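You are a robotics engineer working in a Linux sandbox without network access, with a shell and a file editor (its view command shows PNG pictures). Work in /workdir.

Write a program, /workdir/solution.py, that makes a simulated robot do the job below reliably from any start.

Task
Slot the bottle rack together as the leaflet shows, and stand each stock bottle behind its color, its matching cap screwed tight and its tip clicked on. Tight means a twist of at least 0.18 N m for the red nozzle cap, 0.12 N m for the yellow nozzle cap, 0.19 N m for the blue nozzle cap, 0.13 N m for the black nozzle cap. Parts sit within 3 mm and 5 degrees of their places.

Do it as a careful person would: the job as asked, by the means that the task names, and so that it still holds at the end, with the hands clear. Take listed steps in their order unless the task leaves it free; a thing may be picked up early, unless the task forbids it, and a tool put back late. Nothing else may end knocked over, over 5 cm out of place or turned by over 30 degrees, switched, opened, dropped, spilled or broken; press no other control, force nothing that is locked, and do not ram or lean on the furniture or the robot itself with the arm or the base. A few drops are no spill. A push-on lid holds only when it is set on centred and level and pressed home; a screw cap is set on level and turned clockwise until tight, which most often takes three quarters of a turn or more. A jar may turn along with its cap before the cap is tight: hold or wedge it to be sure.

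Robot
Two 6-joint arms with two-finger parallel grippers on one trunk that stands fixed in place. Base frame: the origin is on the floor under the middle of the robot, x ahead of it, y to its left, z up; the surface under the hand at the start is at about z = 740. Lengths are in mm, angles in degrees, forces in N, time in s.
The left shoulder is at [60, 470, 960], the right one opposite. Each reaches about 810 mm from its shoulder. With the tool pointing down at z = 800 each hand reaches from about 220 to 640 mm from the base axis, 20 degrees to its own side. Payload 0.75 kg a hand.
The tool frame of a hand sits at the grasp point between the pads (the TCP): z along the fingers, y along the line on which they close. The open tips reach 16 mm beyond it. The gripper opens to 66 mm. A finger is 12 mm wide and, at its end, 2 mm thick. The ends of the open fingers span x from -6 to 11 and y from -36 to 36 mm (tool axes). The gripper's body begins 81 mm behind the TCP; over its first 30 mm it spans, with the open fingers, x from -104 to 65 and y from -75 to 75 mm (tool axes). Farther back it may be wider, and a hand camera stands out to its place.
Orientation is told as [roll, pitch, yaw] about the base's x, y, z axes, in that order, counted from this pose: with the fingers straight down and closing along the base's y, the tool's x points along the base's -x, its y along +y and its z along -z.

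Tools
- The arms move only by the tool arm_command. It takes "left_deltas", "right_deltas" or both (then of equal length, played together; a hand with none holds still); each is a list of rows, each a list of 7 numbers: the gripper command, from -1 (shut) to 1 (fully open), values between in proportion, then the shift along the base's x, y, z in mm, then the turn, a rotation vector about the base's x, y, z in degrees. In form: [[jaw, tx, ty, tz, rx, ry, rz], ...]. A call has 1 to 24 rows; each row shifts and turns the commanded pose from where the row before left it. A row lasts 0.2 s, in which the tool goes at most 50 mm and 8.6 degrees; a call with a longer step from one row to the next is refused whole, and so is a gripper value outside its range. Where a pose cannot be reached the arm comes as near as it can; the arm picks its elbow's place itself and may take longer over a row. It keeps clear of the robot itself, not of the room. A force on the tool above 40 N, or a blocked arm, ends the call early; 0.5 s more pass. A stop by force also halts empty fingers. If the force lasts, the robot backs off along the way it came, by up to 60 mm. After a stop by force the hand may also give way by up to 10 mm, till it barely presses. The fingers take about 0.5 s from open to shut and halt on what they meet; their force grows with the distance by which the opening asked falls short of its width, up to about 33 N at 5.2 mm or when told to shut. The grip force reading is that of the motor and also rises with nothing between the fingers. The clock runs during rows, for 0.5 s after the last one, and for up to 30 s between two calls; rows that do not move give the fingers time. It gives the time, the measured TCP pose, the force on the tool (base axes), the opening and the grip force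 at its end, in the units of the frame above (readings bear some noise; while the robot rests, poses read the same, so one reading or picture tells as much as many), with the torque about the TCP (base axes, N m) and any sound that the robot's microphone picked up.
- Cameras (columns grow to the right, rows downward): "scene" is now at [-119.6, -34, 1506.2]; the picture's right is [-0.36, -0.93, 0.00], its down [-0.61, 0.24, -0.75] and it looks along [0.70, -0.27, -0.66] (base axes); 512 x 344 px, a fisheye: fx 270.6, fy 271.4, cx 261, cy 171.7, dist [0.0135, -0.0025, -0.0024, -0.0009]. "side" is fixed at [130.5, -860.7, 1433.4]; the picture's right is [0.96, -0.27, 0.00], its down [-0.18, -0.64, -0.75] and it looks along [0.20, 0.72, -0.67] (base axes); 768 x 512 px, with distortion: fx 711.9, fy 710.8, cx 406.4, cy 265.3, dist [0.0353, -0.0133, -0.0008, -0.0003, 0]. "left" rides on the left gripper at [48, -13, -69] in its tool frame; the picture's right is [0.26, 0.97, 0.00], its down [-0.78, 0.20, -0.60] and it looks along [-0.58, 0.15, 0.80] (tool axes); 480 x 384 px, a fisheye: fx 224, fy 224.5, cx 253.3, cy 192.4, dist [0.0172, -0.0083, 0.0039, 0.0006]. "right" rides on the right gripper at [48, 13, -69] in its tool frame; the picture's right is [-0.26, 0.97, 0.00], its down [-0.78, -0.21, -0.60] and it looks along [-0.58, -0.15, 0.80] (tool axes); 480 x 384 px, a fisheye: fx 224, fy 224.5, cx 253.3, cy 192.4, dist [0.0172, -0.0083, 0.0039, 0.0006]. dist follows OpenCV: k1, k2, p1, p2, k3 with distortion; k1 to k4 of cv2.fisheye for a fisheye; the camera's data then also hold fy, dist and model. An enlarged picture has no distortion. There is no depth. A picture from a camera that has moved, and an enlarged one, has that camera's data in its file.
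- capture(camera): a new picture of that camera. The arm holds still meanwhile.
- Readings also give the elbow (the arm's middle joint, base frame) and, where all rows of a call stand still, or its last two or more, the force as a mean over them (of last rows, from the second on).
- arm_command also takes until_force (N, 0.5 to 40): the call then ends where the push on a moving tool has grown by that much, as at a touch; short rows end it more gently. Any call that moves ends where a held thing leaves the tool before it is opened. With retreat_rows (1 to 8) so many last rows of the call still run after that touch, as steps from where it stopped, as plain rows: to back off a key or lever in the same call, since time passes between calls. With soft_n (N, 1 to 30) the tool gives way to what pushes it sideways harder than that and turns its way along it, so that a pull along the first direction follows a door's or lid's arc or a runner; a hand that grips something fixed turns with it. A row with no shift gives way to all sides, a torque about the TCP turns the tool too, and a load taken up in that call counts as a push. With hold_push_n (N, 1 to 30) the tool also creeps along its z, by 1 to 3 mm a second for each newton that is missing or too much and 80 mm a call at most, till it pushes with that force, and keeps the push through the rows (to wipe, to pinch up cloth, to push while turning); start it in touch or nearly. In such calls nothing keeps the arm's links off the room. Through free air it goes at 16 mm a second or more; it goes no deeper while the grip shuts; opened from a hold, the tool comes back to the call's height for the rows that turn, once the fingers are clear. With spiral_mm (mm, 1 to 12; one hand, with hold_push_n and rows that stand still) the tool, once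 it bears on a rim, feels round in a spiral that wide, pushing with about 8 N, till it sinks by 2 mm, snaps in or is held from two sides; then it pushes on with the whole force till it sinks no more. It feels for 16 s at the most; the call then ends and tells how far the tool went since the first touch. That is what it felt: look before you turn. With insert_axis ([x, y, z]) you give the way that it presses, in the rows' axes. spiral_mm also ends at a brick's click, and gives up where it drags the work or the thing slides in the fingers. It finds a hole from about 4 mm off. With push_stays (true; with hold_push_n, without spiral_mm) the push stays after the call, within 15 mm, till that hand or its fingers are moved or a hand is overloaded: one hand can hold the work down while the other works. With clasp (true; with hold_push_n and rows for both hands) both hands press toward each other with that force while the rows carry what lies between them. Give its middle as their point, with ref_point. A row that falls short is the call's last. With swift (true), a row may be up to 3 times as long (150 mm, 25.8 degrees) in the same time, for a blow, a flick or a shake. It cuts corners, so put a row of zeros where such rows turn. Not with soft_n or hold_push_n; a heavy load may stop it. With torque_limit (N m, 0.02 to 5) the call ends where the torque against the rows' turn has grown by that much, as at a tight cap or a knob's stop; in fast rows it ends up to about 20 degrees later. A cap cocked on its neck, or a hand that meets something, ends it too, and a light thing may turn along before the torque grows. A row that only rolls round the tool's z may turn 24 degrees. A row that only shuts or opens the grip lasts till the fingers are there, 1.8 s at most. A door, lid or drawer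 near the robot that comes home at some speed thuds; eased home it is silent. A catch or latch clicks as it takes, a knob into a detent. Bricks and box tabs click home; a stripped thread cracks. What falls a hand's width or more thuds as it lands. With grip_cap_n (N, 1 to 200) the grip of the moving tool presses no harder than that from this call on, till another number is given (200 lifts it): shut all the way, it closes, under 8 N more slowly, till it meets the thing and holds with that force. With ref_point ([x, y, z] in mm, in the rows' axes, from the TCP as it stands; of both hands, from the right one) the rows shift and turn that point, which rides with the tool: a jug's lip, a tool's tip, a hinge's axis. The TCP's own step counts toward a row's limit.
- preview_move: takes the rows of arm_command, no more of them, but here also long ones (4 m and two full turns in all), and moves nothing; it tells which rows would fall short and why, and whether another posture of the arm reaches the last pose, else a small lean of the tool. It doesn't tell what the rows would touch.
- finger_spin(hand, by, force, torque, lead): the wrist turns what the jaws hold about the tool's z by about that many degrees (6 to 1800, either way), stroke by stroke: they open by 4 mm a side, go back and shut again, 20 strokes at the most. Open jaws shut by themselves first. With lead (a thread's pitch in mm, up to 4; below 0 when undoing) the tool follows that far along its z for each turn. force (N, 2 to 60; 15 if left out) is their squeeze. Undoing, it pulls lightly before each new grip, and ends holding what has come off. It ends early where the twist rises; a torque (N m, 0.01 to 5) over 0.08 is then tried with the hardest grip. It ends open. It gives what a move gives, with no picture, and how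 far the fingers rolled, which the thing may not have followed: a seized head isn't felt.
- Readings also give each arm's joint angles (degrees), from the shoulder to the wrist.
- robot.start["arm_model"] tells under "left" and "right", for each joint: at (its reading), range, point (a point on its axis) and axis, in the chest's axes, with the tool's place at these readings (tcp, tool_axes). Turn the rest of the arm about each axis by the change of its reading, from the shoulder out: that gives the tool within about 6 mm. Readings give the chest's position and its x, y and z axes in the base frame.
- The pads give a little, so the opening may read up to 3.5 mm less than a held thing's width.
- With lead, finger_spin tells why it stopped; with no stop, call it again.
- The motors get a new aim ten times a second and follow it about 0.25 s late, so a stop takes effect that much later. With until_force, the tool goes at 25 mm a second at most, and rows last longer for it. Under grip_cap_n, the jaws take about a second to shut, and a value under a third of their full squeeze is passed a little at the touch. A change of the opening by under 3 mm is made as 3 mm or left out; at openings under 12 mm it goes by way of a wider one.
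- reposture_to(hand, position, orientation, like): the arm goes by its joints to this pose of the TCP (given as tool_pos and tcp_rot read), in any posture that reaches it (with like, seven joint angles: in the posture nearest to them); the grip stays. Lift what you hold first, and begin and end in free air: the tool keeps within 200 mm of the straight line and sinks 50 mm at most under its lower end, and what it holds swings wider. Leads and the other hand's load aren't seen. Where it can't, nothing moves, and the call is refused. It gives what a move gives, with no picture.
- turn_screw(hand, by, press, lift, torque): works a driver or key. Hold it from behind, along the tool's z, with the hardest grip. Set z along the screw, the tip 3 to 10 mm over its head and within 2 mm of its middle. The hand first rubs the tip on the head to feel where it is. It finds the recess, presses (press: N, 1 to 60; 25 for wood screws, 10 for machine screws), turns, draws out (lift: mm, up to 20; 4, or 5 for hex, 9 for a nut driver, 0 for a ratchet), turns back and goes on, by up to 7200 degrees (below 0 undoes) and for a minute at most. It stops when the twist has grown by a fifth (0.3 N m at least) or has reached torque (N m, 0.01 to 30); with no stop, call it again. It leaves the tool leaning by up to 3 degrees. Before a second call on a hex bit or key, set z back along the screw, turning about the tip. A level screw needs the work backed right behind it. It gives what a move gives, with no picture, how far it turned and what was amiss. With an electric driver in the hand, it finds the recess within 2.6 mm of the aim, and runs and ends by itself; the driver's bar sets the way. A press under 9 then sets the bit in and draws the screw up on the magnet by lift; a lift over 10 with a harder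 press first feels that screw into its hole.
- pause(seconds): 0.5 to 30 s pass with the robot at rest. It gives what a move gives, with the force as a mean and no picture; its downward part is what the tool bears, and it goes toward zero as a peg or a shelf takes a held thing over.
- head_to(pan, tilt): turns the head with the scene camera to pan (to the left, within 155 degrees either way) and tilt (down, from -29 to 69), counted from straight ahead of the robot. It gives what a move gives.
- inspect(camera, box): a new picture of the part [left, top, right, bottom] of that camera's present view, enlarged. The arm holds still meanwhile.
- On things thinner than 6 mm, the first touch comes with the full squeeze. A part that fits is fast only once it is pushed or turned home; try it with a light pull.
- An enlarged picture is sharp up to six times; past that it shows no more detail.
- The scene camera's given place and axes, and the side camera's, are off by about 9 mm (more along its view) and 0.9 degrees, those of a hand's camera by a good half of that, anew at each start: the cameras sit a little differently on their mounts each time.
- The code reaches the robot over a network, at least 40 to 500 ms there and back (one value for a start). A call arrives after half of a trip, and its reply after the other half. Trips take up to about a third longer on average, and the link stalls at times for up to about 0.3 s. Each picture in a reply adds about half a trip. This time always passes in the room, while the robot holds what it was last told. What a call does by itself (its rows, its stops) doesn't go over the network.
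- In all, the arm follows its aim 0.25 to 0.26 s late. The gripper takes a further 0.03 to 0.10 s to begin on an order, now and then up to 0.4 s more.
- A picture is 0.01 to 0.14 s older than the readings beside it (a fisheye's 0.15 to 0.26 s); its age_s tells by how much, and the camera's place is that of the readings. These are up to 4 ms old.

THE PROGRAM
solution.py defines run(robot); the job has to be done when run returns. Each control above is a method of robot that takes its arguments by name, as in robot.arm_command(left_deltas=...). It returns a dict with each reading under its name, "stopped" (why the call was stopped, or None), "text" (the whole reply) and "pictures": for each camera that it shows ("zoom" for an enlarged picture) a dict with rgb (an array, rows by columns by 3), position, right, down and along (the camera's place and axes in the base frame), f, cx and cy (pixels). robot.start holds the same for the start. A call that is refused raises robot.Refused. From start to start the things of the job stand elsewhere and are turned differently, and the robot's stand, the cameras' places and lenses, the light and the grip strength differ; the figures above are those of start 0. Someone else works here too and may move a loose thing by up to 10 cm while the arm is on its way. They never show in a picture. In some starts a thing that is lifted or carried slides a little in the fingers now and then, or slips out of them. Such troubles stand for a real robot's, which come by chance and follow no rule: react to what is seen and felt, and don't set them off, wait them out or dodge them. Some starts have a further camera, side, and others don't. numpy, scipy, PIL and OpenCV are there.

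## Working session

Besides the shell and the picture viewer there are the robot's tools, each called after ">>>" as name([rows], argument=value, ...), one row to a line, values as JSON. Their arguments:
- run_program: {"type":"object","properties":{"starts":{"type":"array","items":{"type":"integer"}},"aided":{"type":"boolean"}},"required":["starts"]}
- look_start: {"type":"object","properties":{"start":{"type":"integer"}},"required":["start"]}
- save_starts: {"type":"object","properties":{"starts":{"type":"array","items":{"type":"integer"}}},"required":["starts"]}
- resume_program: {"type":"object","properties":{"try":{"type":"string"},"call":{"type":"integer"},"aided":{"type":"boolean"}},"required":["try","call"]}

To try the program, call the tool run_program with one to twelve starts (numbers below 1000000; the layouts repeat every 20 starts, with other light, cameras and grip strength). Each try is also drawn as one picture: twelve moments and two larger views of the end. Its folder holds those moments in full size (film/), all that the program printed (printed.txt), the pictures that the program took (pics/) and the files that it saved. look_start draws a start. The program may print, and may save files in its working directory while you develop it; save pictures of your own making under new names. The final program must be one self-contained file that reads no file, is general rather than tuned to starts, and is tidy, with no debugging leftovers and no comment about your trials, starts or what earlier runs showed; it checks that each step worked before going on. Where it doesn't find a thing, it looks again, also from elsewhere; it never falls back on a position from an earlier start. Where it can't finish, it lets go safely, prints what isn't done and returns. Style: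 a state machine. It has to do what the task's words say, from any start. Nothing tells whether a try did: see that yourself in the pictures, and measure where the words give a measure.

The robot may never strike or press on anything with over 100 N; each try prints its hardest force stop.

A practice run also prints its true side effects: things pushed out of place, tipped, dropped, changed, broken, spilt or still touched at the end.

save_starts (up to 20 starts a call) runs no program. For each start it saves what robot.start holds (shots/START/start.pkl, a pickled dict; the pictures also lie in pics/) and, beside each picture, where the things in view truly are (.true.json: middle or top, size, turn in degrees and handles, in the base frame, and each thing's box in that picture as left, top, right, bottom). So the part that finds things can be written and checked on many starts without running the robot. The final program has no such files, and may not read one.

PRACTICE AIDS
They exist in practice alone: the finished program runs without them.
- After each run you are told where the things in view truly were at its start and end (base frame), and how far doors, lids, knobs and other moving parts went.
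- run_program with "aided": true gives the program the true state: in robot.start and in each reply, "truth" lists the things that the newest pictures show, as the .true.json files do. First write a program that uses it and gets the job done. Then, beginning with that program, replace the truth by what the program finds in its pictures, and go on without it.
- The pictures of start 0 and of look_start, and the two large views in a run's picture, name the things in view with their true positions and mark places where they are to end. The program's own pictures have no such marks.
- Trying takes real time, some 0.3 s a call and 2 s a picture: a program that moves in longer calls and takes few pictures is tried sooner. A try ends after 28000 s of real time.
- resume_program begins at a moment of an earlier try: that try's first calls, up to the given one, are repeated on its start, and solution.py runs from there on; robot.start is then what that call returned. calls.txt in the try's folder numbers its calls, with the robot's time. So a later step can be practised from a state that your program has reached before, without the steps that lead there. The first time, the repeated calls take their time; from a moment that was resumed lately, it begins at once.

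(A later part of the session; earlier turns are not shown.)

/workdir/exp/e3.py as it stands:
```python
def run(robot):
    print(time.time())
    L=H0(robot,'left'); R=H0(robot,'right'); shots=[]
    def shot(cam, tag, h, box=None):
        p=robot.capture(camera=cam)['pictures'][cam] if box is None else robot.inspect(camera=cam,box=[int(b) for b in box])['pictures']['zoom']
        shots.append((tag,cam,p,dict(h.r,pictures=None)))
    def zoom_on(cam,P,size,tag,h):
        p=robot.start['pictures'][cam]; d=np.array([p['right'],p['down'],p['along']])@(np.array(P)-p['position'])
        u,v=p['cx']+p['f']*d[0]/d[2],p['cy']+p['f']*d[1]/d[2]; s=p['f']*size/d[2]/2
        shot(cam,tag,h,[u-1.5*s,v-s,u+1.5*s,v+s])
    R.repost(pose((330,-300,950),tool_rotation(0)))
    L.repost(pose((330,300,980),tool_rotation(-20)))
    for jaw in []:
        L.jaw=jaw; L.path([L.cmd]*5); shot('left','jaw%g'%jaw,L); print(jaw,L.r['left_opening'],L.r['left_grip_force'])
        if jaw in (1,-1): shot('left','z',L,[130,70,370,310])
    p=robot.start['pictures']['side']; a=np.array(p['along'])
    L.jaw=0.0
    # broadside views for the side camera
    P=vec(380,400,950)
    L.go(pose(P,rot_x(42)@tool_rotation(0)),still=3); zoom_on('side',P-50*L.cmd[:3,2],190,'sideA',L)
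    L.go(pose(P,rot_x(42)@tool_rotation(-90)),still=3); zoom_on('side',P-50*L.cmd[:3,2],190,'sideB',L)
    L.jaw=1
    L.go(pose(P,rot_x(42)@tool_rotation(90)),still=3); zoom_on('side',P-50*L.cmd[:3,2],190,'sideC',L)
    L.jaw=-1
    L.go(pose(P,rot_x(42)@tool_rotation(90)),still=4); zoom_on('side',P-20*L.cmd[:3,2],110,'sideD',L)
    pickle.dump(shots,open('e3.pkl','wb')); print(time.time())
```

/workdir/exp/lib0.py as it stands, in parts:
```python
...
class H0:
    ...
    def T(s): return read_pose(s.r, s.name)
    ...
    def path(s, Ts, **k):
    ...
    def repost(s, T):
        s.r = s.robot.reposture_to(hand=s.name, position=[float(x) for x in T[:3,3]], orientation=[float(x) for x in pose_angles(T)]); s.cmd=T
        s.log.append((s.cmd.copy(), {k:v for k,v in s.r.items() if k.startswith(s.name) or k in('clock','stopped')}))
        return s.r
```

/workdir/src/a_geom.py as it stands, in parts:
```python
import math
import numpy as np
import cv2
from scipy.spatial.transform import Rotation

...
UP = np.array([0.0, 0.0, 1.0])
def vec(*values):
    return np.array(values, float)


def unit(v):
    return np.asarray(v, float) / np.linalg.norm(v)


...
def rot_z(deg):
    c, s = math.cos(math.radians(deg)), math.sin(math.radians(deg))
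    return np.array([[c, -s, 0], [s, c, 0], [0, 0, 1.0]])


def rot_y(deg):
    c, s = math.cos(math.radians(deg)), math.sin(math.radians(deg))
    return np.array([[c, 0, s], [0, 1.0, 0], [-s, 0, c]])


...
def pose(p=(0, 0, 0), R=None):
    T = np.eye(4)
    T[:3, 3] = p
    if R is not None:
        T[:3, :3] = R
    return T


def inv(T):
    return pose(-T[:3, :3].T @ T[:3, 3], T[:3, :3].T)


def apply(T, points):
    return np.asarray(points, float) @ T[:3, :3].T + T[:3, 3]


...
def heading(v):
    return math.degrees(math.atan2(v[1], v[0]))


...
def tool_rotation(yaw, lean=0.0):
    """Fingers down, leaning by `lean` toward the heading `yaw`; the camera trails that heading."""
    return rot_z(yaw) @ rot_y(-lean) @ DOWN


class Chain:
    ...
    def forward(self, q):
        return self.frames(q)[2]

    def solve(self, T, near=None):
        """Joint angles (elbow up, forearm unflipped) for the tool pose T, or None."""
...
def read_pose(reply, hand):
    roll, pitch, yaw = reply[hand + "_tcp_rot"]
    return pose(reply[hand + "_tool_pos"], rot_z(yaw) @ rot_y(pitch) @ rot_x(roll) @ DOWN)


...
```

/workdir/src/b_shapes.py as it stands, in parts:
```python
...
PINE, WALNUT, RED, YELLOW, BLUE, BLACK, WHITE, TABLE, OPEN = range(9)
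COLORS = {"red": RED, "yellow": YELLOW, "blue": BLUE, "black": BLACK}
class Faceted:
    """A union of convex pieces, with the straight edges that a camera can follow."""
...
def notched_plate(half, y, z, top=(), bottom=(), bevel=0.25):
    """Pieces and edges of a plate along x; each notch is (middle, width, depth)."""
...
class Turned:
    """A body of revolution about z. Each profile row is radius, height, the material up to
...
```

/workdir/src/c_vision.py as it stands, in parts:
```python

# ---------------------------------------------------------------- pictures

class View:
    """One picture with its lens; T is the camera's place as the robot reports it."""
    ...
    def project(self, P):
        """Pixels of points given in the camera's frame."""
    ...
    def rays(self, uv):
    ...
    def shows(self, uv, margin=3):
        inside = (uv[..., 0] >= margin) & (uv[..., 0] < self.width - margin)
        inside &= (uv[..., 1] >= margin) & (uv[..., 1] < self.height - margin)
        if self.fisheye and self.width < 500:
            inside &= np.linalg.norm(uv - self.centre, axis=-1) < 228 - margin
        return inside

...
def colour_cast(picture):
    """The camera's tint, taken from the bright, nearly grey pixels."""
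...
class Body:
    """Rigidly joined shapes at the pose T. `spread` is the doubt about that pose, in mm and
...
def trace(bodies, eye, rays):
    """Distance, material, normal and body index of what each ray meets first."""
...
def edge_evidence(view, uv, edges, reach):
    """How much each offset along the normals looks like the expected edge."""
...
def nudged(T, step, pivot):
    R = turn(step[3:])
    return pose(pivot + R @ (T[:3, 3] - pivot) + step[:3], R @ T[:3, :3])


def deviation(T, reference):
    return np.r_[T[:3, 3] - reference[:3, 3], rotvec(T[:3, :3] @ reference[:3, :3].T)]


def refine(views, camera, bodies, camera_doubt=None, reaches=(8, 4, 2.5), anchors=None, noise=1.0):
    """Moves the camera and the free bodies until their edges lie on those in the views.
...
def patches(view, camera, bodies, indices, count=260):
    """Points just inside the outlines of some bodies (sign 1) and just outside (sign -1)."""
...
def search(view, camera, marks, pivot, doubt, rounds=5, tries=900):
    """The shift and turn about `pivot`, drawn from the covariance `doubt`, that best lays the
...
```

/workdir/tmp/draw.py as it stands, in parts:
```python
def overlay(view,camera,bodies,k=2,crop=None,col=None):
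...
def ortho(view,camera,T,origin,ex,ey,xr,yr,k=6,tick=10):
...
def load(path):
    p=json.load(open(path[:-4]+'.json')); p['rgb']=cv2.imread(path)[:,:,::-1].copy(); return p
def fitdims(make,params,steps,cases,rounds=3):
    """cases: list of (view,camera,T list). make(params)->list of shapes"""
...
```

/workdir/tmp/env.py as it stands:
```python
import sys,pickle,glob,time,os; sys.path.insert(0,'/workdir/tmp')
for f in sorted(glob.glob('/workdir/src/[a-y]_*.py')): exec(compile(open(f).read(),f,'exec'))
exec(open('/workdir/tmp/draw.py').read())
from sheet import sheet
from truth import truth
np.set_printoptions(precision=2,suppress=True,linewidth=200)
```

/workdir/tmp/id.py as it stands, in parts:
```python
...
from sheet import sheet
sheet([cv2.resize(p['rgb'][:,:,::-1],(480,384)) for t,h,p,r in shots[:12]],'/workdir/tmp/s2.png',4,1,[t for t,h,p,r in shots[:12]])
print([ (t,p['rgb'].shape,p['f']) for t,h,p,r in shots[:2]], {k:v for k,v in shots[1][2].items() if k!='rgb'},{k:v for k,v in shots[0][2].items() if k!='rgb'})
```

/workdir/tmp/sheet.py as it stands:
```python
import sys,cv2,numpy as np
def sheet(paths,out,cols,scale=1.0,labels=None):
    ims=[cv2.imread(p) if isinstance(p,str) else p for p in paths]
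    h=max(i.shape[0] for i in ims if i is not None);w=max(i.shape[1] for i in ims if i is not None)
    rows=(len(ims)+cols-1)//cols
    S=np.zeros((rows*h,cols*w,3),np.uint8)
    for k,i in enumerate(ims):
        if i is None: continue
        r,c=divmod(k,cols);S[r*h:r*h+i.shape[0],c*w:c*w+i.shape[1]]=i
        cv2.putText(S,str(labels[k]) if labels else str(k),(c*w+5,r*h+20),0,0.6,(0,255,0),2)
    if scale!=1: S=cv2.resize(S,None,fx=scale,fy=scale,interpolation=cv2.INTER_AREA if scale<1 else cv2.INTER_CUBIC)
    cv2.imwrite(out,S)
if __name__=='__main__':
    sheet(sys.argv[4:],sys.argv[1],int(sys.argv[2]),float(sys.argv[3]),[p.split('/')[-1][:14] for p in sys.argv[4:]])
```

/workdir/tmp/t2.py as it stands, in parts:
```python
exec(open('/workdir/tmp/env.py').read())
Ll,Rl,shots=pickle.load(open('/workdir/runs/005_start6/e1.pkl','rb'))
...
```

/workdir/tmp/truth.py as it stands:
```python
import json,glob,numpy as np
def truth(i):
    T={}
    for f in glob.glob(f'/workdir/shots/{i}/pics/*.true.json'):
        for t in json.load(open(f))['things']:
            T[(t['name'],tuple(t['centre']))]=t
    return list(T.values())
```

View /workdir/tmp/s1.png

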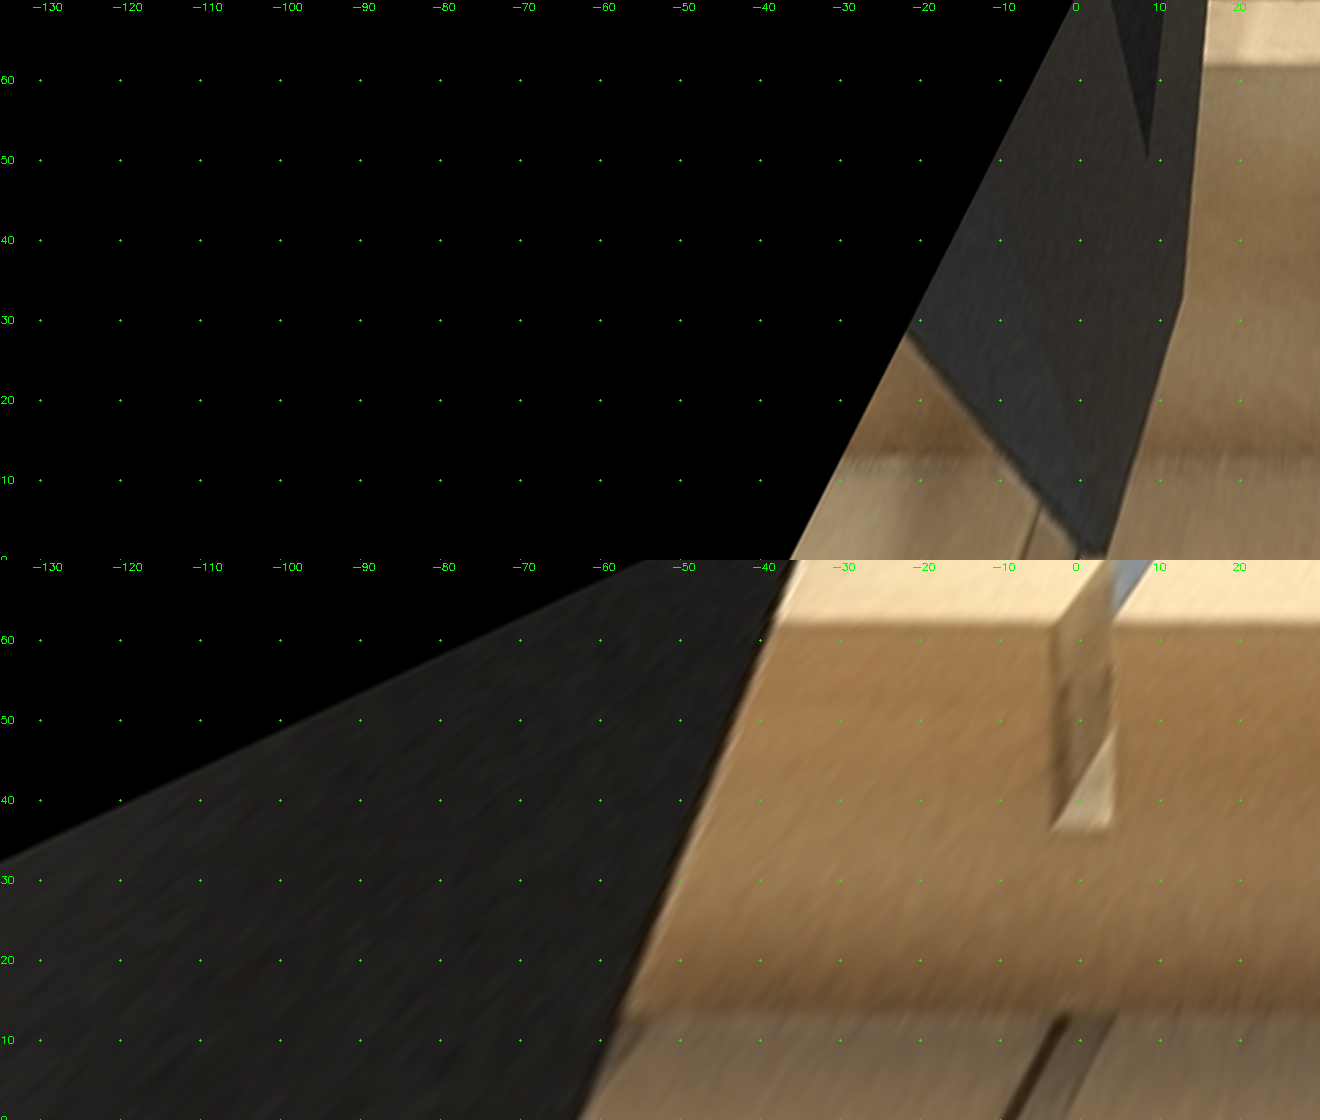

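```bash
cd /workdir; cat > tmp/t3.py <<'E'
exec(open('/workdir/tmp/env.py').read())
def div(sx=28.5,bw=6.6,tw=6.6,bd=28,td=25,tx=-28.5,H=53,half=44):
    return Faceted(WALNUT,*notched_plate(half,(-3,3),(0,H),top=[(tx,tw,td)],bottom=[(sx,bw,bd)]))
def rail(pitch=57,w=6.6,d=25):
    return Faceted(PINE,*notched_plate(132,(-3,3),(0,50),bottom=[(pitch*k,w,d) for k in range(-2,3)]))
D=[(374,459),(373,404),(372,349),(524,432),(523,377)]
p=load('runs/003_start6/pics/005_zoom.png'); v=View(p,colour_cast(p))
bs=[Body(div(),pose((*d,748),rot_z(-1)),[1,1,.01,.01,.01,1]) for d in D]
m=patches(v,v.T,bs,range(5)); s,q=search(v,v.T,m,v.T[:3,3],np.diag([9,9,9,1,1,1.])**2,rounds=8); cam=inv(nudged(np.eye(4),s,v.T[:3,3]))@v.T
cam,cov=refine([v],cam,bs,np.diag([10,10,10,1,1,1.])**2); print([round(b.agreement,2) for b in bs])
cases=[[v,cam,[b.T for b in bs],[]]]
P=fitdims(div,dict(sx=28.5,bw=6.6,tw=6.6,bd=28,td=25,tx=-28.5,H=53,half=44),dict(sx=.5,tx=.5,bw=.6,tw=.6,bd=1,td=1,H=.5,half=.5),cases)
v,cam,Ts,_=cases[0]
a=np.hstack([ortho(v,cam,Ts[k],(0,3,0),(1,0,0),(0,0,1),(-48,48),(-3,60),7) for k in (0,3)])
p=load('runs/003_start6/pics/006_zoom.png'); v=View(p,colour_cast(p))
bs=[Body(rail(),pose((451,528,748),rot_z(-1)),[.01]*6)]
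cam,cov=refine([v],cam,bs,np.diag([3,3,3,.3,.3,.3])**2,reaches=(14,8,4,2.5)); print([round(b.agreement,2) for b in bs])
cases=[[v,cam,[b.T for b in bs],[]]]
P=fitdims(rail,dict(pitch=57,w=6.6,d=25),dict(pitch=.4,w=.6,d=1),cases)
v,cam,Ts,_=cases[0]
b=ortho(v,cam,Ts[0],(0,3,0),(1,0,0),(0,0,1),(-136,56),(-3,56),7)
cv2.imwrite('tmp/s1.png',np.vstack([a,b]))
E
python3 tmp/t3.py
```

```text
[np.float64(0.74), np.float64(0.73), np.float64(0.74), np.float64(0.85), np.float64(0.85)]
351.4 {'sx': 28.5, 'bw': 6.6, 'tw': 6.6, 'bd': 28, 'td': 28.0, 'tx': -28.5, 'H': 53, 'half': 44}
352.2 {'sx': 28.5, 'bw': 6.6, 'tw': 6.6, 'bd': 28, 'td': 28.5, 'tx': -28.5, 'H': 53, 'half': 44}
357.1 {'sx': 28.62, 'bw': 6.9, 'tw': 6.6, 'bd': 28, 'td': 28.5, 'tx': -28.38, 'H': 53.12, 'half': 44}
[np.float64(0.9)]
200.4 {'pitch': 57, 'w': 6.6, 'd': 26.0}
200.4 {'pitch': 57, 'w': 6.6, 'd': 26.0}
200.4 {'pitch': 57, 'w': 6.6, 'd': 26.0}
```

View /workdir/tmp/s1.png

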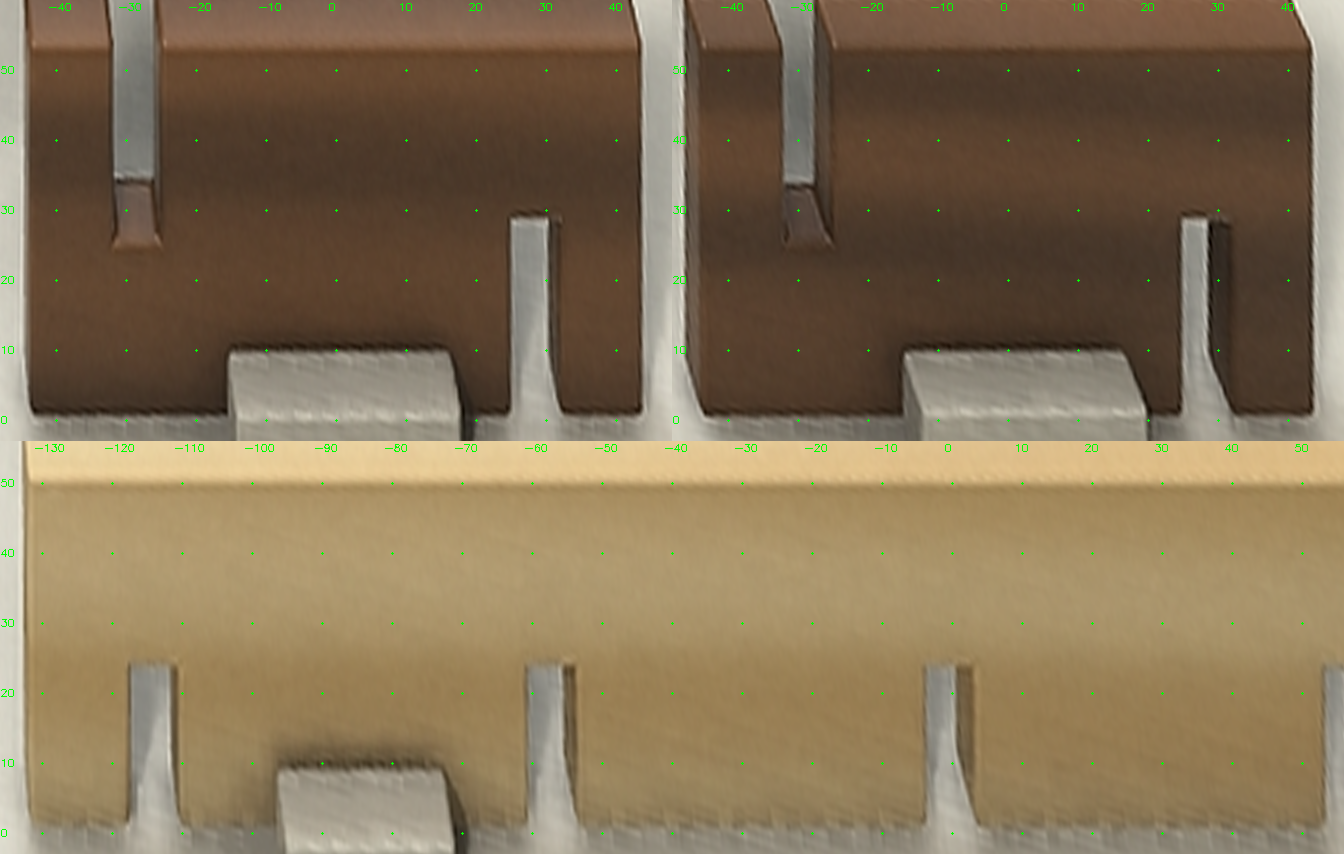

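```bash
cd /workdir; cat > tmp/t4.py <<'E'
exec(open('/workdir/tmp/env.py').read())
p=load('runs/003_start6/pics/008_zoom.png'); v=View(p,colour_cast(p))
def bottle(c,l0=12,l1=76,sh=82,nz=92,nr=13,H=106,R=23.5):
    return Turned([(0,0,WHITE,0),(R-2,0,WHITE,0),(R,2,WHITE,0),(R,l0,c,1),(R,l1,WHITE,1),(R,sh,WHITE,0),(R-3,sh+6,WHITE,0),(nr,nz,WHITE,0),(nr,H,WHITE,1),(nr-1,H,WHITE,0),(0,H-.1,WHITE,0)])
def cap(c,R=16.4,h=13,br=6.5,bh=17,n0=3,n1=2,H=34):
    return Turned([(0,0,c,0),(R,0,c,1),(R,h,c,1),(br,h,c,0),(n0,bh,c,0),(n1,H,c,1),(0,H,c,0)])
def tip(c,R=6.5,H=19,s=15,tr=3.5):
    return Turned([(0,0,c,0),(R,0,c,1),(R,s,c,0),((R+tr)/2+.7,(s+H)/2+.7,c,0),(tr,H,c,1),(0,H,c,0)])
O=[(bottle(RED),574,-116),(bottle(YELLOW),472,-115),(bottle(BLUE),574,-216),(bottle(BLACK),478,-196),(cap(RED),394,-135),(cap(YELLOW),394,-255),(cap(BLUE),395,-75),(cap(BLACK),394,-195),(tip(RED),314,-254),(tip(YELLOW),314,-194),(tip(BLACK),315,-74)]
bs=[Body(s,pose((x,y,748)),[.5,.5,.01,.01,.01,.01]) for s,x,y in O]
m=patches(v,v.T,bs,range(len(bs)),600); s,q=search(v,v.T,m,v.T[:3,3],np.diag([9,9,9,1,1,1.])**2,rounds=8); cam=inv(nudged(np.eye(4),s,v.T[:3,3]))@v.T
cam,cov=refine([v],cam,bs,np.diag([10,10,10,1,1,1.])**2); print([round(b.agreement,2) for b in bs])
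def side(k,xr,yr,z,tick):
    d=bs[k].T[:3,3]-cam[:3,3]; ex=unit(np.cross(d,UP)); return ortho(v,cam,bs[k].T,(0,0,0),ex,UP,xr,yr,z,tick)
a=[side(0,(-30,30),(-25,125),5,10),side(6,(-25,25),(-17,45.5),12,5),side(9,(-12,12),(-8,23.25),24,2)]
cv2.imwrite('tmp/s1.png',np.hstack([x[:748] for x in a]))
cv2.imwrite('tmp/s2.png',overlay(v,cam,bs)[80:900]); d=unit(bs[6].T[:3,3]-cam[:3,3]); print(math.degrees(math.asin(d[2])))
E
python3 tmp/t4.py
```

```text
[np.float64(0.69), np.float64(0.62), np.float64(0.62), np.float64(0.52), np.float64(0.93), np.float64(0.91), np.float64(0.96), np.float64(0.89), np.float64(1.0), np.float64(1.0), np.float64(1.0)]
-36.48596518790297
```

View /workdir/tmp/s1.png

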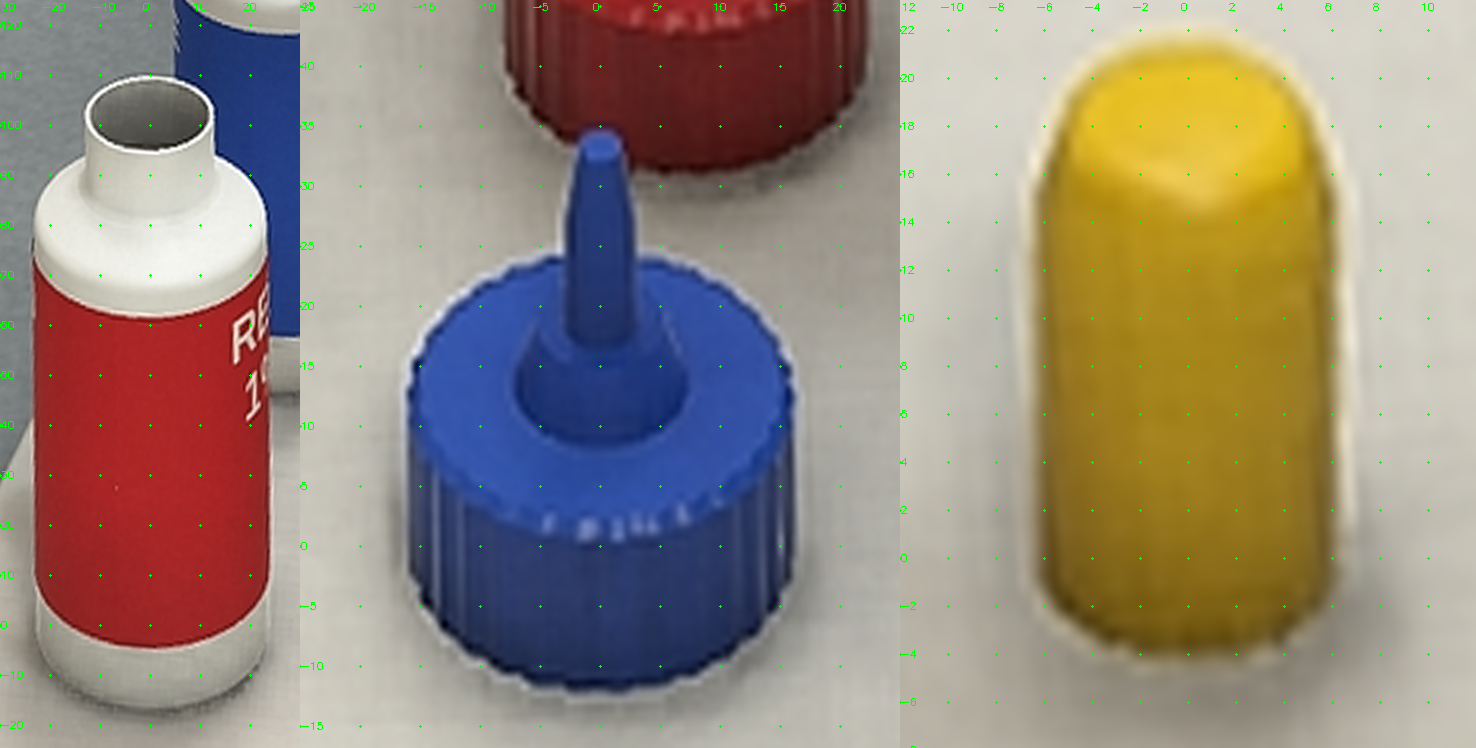

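View /workdir/tmp/s2.png

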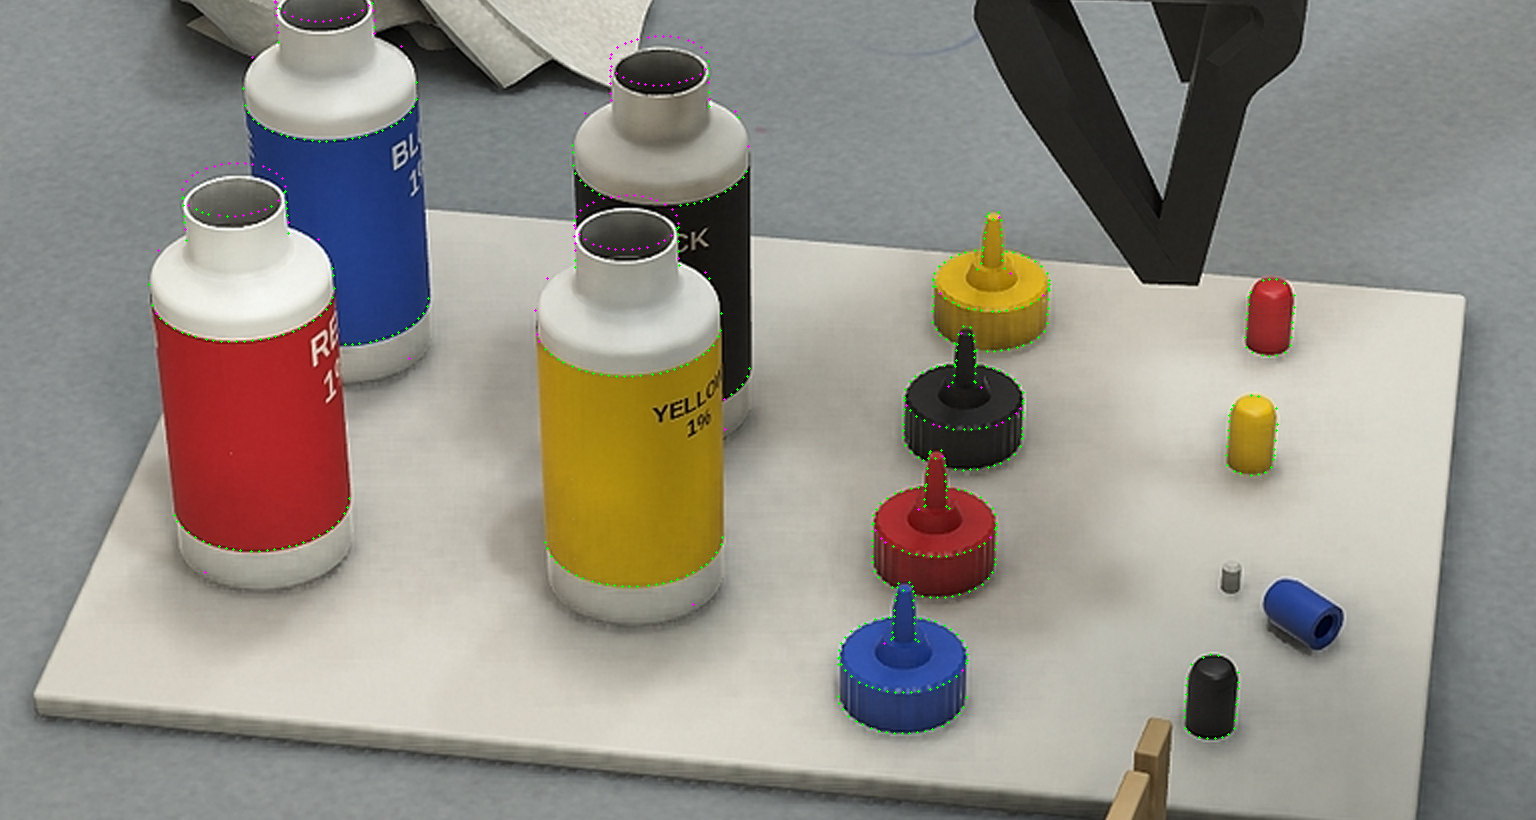

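```bash
cd /workdir; cat > tmp/t5.py <<'E'
exec(open('/workdir/tmp/env.py').read())
S=pickle.load(open('/workdir/runs/007_start6/e3.pkl','rb'))[:6]
out=[]
for i,box in [(1,(0,100,480,420)),(5,(0,120,480,440))]:
    im=S[i][2]['rgb'][:,:,::-1]; im=(255*(im/255.)**0.5).astype(np.uint8); im=cv2.resize(im[box[1]:box[3],box[0]:box[2]],None,fx=2,fy=2,interpolation=cv2.INTER_CUBIC); out.append(im)
cv2.imwrite('tmp/s1.png',np.hstack(out))
E
python3 tmp/t5.py
```

```text
(no output)
```

View /workdir/tmp/s1.png

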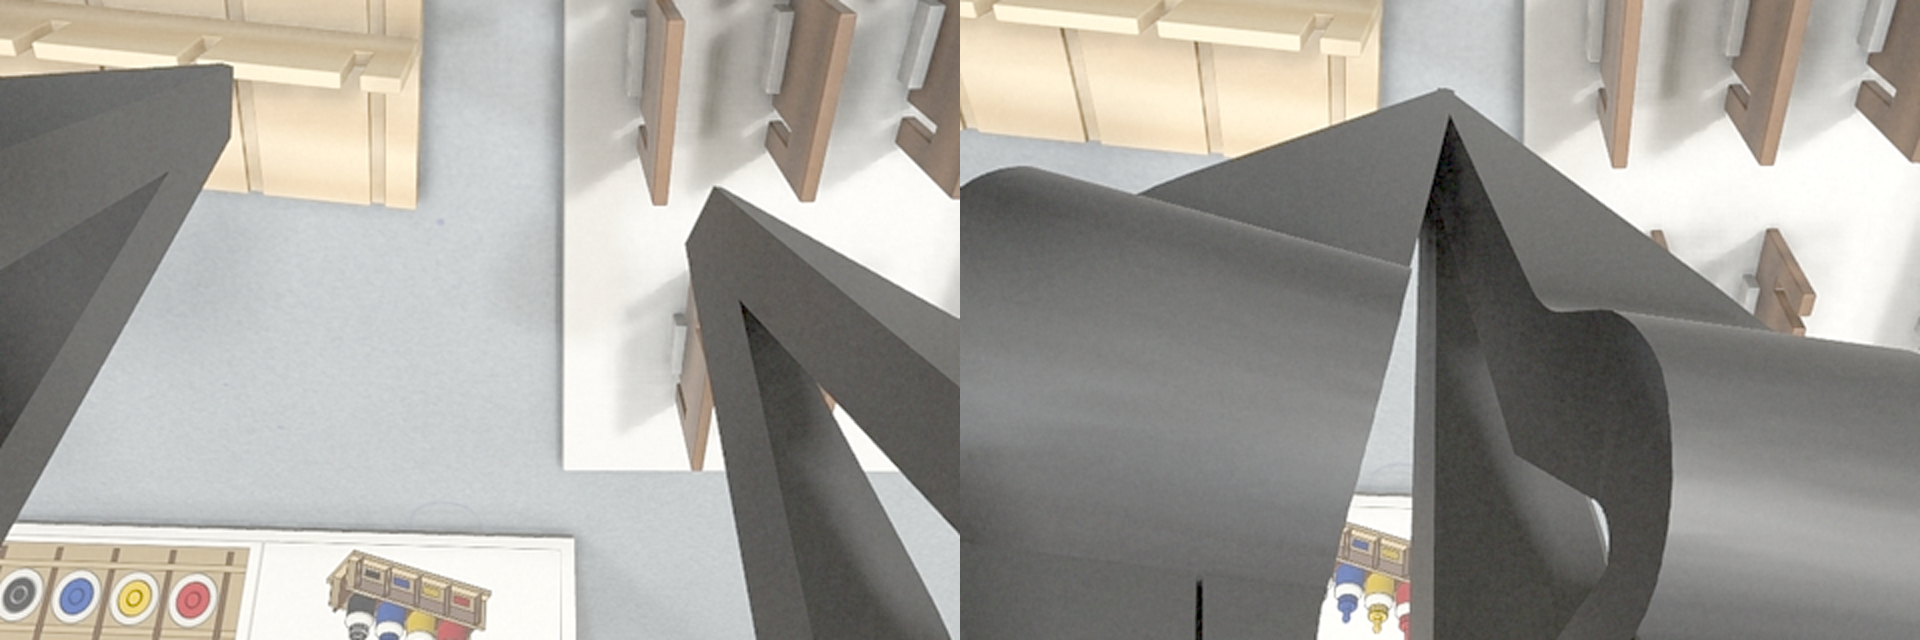

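```bash
cd /workdir; cat > tmp/t6.py <<'E'
exec(open('/workdir/tmp/env.py').read())
from scipy.optimize import least_squares
from scipy.spatial import ConvexHull
names=['xa','xb','ka','kb','toe','t0','kt','gap','ktb']; p0=np.array([5.5,-5.5,.33,.38,.04,1.2,.36,0.,.36])
def verts(p,side,op,L):
    xa,xb,ka,kb,toe,t0,kt,gap,ktb=p; V=[]
    for d in (0,L):
        yi=op/2+gap+toe*d
        V+=[(xa+ka*d,side*yi,16-d),(xb-kb*d,side*yi,16-d),(xb-kb*d,side*(yi+t0+ktb*d),16-d),(xa+ka*d,side*(yi+t0+kt*d),16-d)]
    return np.array(V)
ED=[(0,1),(0,3),(3,7),(1,5)]
def pts(p,op):
    A=[];B=[]
    for side in (-1,1):
        for (i,j),n,L in zip(ED,(6,1,24,30),(1,1,30,52)):
            V=verts(p,side,op,L); f=(np.arange(n)+.7)/(n+.4); A.append(V[i]+np.outer(f,V[j]-V[i])); B.append(np.tile(unit(V[j]-V[i]),(n,1)))
    return np.vstack(A),np.vstack(B)
def solid(p,op):
    pcs=[];
    for side in (-1,1): pcs.append([tuple(e[:3])+(-e[3],) for e in ConvexHull(verts(p,side,op,62)).equations])
    return Faceted(BLACK,pcs,[((-30,-60,-50),(30,60,16))])
cases=[]
S=pickle.load(open('/workdir/runs/007_start6/e3.pkl','rb'))[:6]
nom={h:np.mean([inv(read_pose(s,h))@View(s['pictures'][h]).T for s in [pickle.load(open(f'shots/{i}/start.pkl','rb')) for i in range(20)]],0) for h in ('left','right')}
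print(nom['left'][:3].round(4).tolist(),nom['right'][:3].round(4).tolist())
for h in nom: u,_,vt=np.linalg.svd(nom[h][:3,:3]); nom[h][:3,:3]=u@vt
keys=[]
for i in range(20):
    s=pickle.load(open(f'shots/{i}/start.pkl','rb'))
    for h in ('left','right'):
        keys.append((i,h)); cases.append((len(keys)-1,View(s['pictures'][h],colour_cast(s['pictures'][h])),s[h+'_opening'],1))
for t,c,p,r in S: cases.append((keys.index((6,'left')),View(p),r['left_opening'],3))
M=np.zeros((len(keys),6)); cam=lambda k,m: nudged(nom[keys[k][1]],m,nom[keys[k][1]][:3,3])
p=p0.copy()
# coarse
for k,v,op,w in cases[:40]:
    sh=solid(p,op); A,B=pts(p,op); sh.points,sh.tangents=A,B*2; b=Body(sh,np.eye(4),[.01]*6); c=cam(k,M[k])
    s,q=search(v,c,patches(v,c,[b],[0]),c[:3,3],np.diag([3.5,3.5,3.5,.4,.4,.4])**2,rounds=6); M[k]=deviation(inv(nudged(np.eye(4),s,c[:3,3]))@c,c)
for it,reach in enumerate([10,8,5,3,3,2]):
    obs=[]
    for k,v,op,w in cases:
        A,B=pts(p,op); c=cam(k,M[k]); uv=v.project(apply(inv(c),A)); al=v.project(apply(inv(c),A+B))-uv; n=np.c_[-al[:,1],al[:,0]]/np.linalg.norm(al,axis=1)[:,None]
        b=Body(solid(p,op),np.eye(4)); m=[trace([b],c[:3,3],v.rays(uv+sg*2*n)@c[:3,:3].T)[1] for sg in (-1,1)]
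        ok=(m[0]!=m[1])&v.shows(uv)
        if op<30: ok&=(A[:,2]>-8)
        sc,pl=edge_evidence(v,uv,dict(across=n,material=np.array(m),rise=np.zeros(len(n))),reach)
        bi=(sc*np.exp(-.5*(pl/reach)**2)).argmax(1); r=np.arange(len(n)); ok&=sc[r,bi]>0.4
        obs.append((ok,uv+pl[r,bi][:,None]*n,n))
    def res(x):
        pp=x[:9]; MM=x[9:].reshape(-1,6); R=[]; cache={}
        for (k,v,op,w),(ok,tg,n) in zip(cases,obs):
            if op not in cache: cache[op]=pts(pp,op)[0]
            R.append((((v.project(apply(inv(cam(k,MM[k])),cache[op]))-tg)*n).sum(1)*w**.5)[ok])
        return np.concatenate(R+[(MM/[3,3,3,.35,.35,.35]).ravel()*.5,(pp-p0)/[3,3,.2,.2,.1,1,.2,2,.01]*.5])
    from scipy.sparse import lil_matrix
    n=len(res(np.r_[p,M.ravel()])); sp=lil_matrix((n,9+M.size)); sp[:,:9]=1; r0=0
    for (k,v,op,w),(ok,_,_) in zip(cases,obs): sp[r0:r0+ok.sum(),9+6*k:15+6*k]=1; r0+=ok.sum()
    for j in range(M.size): sp[r0+j,9+j]=1
    o=least_squares(res,np.r_[p,M.ravel()],loss='soft_l1',f_scale=.5,jac_sparsity=sp,max_nfev=25,x_scale='jac'); p=o.x[:9]; M=o.x[9:].reshape(-1,6)
    print(dict(zip(names,p.round(3).tolist())),np.median(abs(o.fun[:r0])).round(2),r0,flush=True)
print(M.mean(0),M.std(0)); print(M[keys.index((6,'left'))],M[keys.index((6,'right'))]); print(M[:8])
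E
python3 tmp/t6.py
```

```text
[[0.2561, -0.7757, -0.5768, 47.7305], [0.9666, 0.2057, 0.1526, -12.4264], [0.0002, -0.5966, 0.8025, -69.646]] [[-0.2558, -0.7757, -0.5769, 47.2386], [0.9667, -0.2051, -0.1529, 12.7238], [0.0002, -0.5968, 0.8024, -69.4317]]
{'xa': 7.984, 'xb': -1.849, 'ka': 0.198, 'kb': 0.351, 'toe': 0.103, 't0': 2.218, 'kt': 0.29, 'gap': 0.512, 'ktb': 0.36} 0.11 5050
{'xa': 8.769, 'xb': -0.981, 'ka': 0.215, 'kb': 0.34, 'toe': 0.089, 't0': 1.704, 'kt': 0.303, 'gap': -0.482, 'ktb': 0.36} 0.08 5366
{'xa': 8.963, 'xb': -0.9, 'ka': 0.216, 'kb': 0.339, 'toe': 0.088, 't0': 1.293, 'kt': 0.302, 'gap': -0.318, 'ktb': 0.36} 0.08 5360
{'xa': 8.985, 'xb': -0.873, 'ka': 0.215, 'kb': 0.337, 'toe': 0.088, 't0': 1.243, 'kt': 0.305, 'gap': -0.34, 'ktb': 0.36} 0.07 5329
{'xa': 8.98, 'xb': -0.886, 'ka': 0.215, 'kb': 0.337, 'toe': 0.088, 't0': 1.224, 'kt': 0.305, 'gap': -0.322, 'ktb': 0.36} 0.07 5331
{'xa': 8.927, 'xb': -0.994, 'ka': 0.216, 'kb': 0.343, 'toe': 0.091, 't0': 1.145, 'kt': 0.301, 'gap': -0.192, 'ktb': 0.36} 0.07 5305
[-0.26 -0.46  0.68 -0.17 -0.03  0.03] [3.45 2.95 3.97 0.29 0.33 0.35]
[ 0.22  3.45 -4.1  -0.1  -0.16 -0.12] [ 2.25 -6.54  3.05  0.24  0.25  0.2 ]
[[ 2.63  0.41  1.46 -0.81  0.15 -0.22]
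 [ 2.29  0.48 -0.36  0.22 -0.7   0.31]
 [ 2.34 -2.33 -3.36 -0.44  0.33 -0.02]
 [ 2.88  1.48 -7.29 -0.23  0.12  0.28]
 [-3.08  0.91  1.37 -0.11  0.16  0.28]
 [ 1.32  2.63  1.51 -0.42 -0.09  0.72]
 [-7.87 -3.91 11.36 -0.31 -0.72 -0.28]
 [-1.96 -1.94  3.05  0.08 -0.05  0.44]]
```

```bash
cd /workdir; cat >> src/b_shapes.py <<'E'


def hull_planes(points):
    return [(*row[:3], -row[3]) for row in np.unique(ConvexHull(points).equations.round(5), axis=0)]


@functools.lru_cache(maxsize=64)
def fingers_shape(opening, margin=0.0):
    """Both fingers in the tool's frame, fattened by `margin`."""
    pieces, edges = [], []
    for side in (-1, 1):
        def section(back):
            inner = opening / 2 - 0.2 + 0.09 * back
            outer = inner + 1.15 + 0.303 * back
            near, far = 8.93 + 0.216 * back, -1.0 - 0.343 * back
            return [(x, side * y, FINGER_END - back) for x, y in ((near, inner), (far, inner), (far, outer), (near, outer))]

        end = section(0)
        pieces.append(hull_planes(end + section(66)))
        pieces.append(hull_planes([(x, side * (opening / 2 + y), z) for y in (4.5, 27)
                                   for x, z in ((18, -27), (30, -41), (33.5, -48), (30, -56), (24, -80), (-24, -80), (-24, -45))]))
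        edges += [(end[0], end[1]), (end[3], section(30)[3]), (end[1], section(52)[1])]
    shape = Faceted(BLACK, [[(*p[:3], p[3] + margin) for p in piece] for piece in pieces], edges, step=1.0)
    shape.middle, shape.radius = vec(0, 0, -30), 200.0
    return shape


FINGER_END, FINGER_MIDDLE = 16.0, 4.0
PITCH, SLOT, HALF_SPAN = 57.0, 6.8, 28.5
FLOOR_TOP, GROOVE_FLOOR, RACK_TOP = 12.0, 9.0, 62.0
STATIONS = [PITCH * k for k in range(-2, 3)]
DIVIDER_HEIGHT, RAIL_HEIGHT, BOTTLE_HEIGHT, CAP_HEIGHT, TIP_HEIGHT = 53.0, 50.0, 102.5, 33.5, 18.7


def rack_base_shape():
    floor = notched_plate(132, (-48, 48), (0, FLOOR_TOP), top=[(x, SLOT, FLOOR_TOP - GROOVE_FLOOR) for x in STATIONS])
    wall = notched_plate(132, (HALF_SPAN - 3, HALF_SPAN + 3), (FLOOR_TOP, RACK_TOP), top=[(x, SLOT, 25.7) for x in STATIONS])
    return Faceted(PINE, floor[0] + wall[0], floor[1] + wall[1])


def bottle_shape(c):
    return Turned([(0, 0, WHITE, 0), (21.5, 0, WHITE, 0), (23.5, 2, WHITE, 0), (23.5, 12, c, 1), (23.5, 76, WHITE, 1),
                   (23.5, 81, WHITE, 0), (20.5, 86, WHITE, 0), (12.8, 90, WHITE, 0), (12.8, BOTTLE_HEIGHT, WHITE, 0),
                   (11.9, BOTTLE_HEIGHT, BLACK, 1), (0, BOTTLE_HEIGHT - 0.1, BLACK, 0)])


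def cap_shape(c):
    return Turned([(0, 0, c, 0), (16.2, 0, c, 1), (16.2, 13, c, 1), (7.2, 13, c, 0), (4.6, 18.5, c, 0), (3, 18.5, c, 0),
                   (3, 27, c, 0), (1.7, CAP_HEIGHT, c, 1), (0, CAP_HEIGHT, c, 0)], step=0.6)


def tip_shape(c):
    return Turned([(0, 0, c, 0), (6.25, 0, c, 1), (6.25, 15, c, 0), (5.6, 17, c, 0), (4.2, TIP_HEIGHT - 0.2, c, 1),
                   (0, TIP_HEIGHT, c, 0)], step=0.5)


BASE = rack_base_shape()
DIVIDER = Faceted(WALNUT, *notched_plate(44, (-3, 3), (0, DIVIDER_HEIGHT), [(-HALF_SPAN, SLOT, 28)], [(HALF_SPAN, SLOT, 28.3)]), step=1.0)
RAIL = Faceted(PINE, *notched_plate(132, (-3, 3), (0, RAIL_HEIGHT), bottom=[(x, SLOT, 24.5) for x in STATIONS]), step=1.5)
BOTTLE = {name: bottle_shape(c) for name, c in COLORS.items()}
CAP = {name: cap_shape(c) for name, c in COLORS.items()}
TIP = {name: tip_shape(c) for name, c in COLORS.items()}
E
sed -i 's/^import math$/import functools\nimport math/; s/^from scipy.spatial.transform import Rotation/from scipy.spatial import ConvexHull\nfrom scipy.spatial.transform import Rotation/' src/a_geom.py
cat > exp/e4.py <<'E'
def run(robot):
    L=H0(robot,'left'); R=H0(robot,'right'); shots=[]
    def shot(h, tag):
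        p=robot.capture(camera=h.name)['pictures'][h.name]
        shots.append((tag,h.name,p,dict(h.r,pictures=None),h.cmd.copy()))
    B=[t for t in robot.start['truth'] if 'base' in t['name']][0]; c=vec(*B['centre'][:2],0)
    rng=np.random.default_rng(0)
    L.repost(pose((300,450,1000),tool_rotation(-20))); R.repost(pose((300,-450,1000),tool_rotation(20)))
    for h in (L,R):
        az=heading(c-h.chain.shoulder); n=0
        while n<16:
            yaw=az+rng.uniform(-150,150); Rr=rot_z(az+rng.uniform(-40,40)); Rr=Rr@rot_y(-rng.choice([0,0,15,35]))@Rr.T@tool_rotation(yaw)
            T=pose(c+vec(rng.uniform(-50,50),rng.uniform(-50,50),rng.uniform(880,940))+Rr[:,0]*-30-vec(*Rr[:2,2],0)*110,Rr)
            q=h.chain.solve(T)
            if q is None or q[2]<30 or abs(q[5])>160 or q[4]<20 or abs(q[3])>70: continue
            n+=1; q1=h.chain.solve(h.cmd); k=int(np.abs((q-q1)/[4,4,4,7,7,7]).max())+1
            h.path([h.chain.forward(q1+(q-q1)*(i+1)/k) for i in range(k)]+[T]); shot(h,'far')
            if n%4==0:
                for sg in (1,-1):
                    h.path([h.chain.forward(q+sg*2),h.chain.forward(q+sg*2),h.chain.forward(q+sg*.5),T,T]); shot(h,'back%d'%sg)
        h.repost(pose((300,450*-h.chain.side,1000),tool_rotation(20*h.chain.side)))
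    pickle.dump((B,robot.start,shots),open('e4.pkl','wb')); print(time.time())
E
cat src/a_geom.py exp/lib0.py exp/e4.py > solution.py
```

```text
(no output)
```

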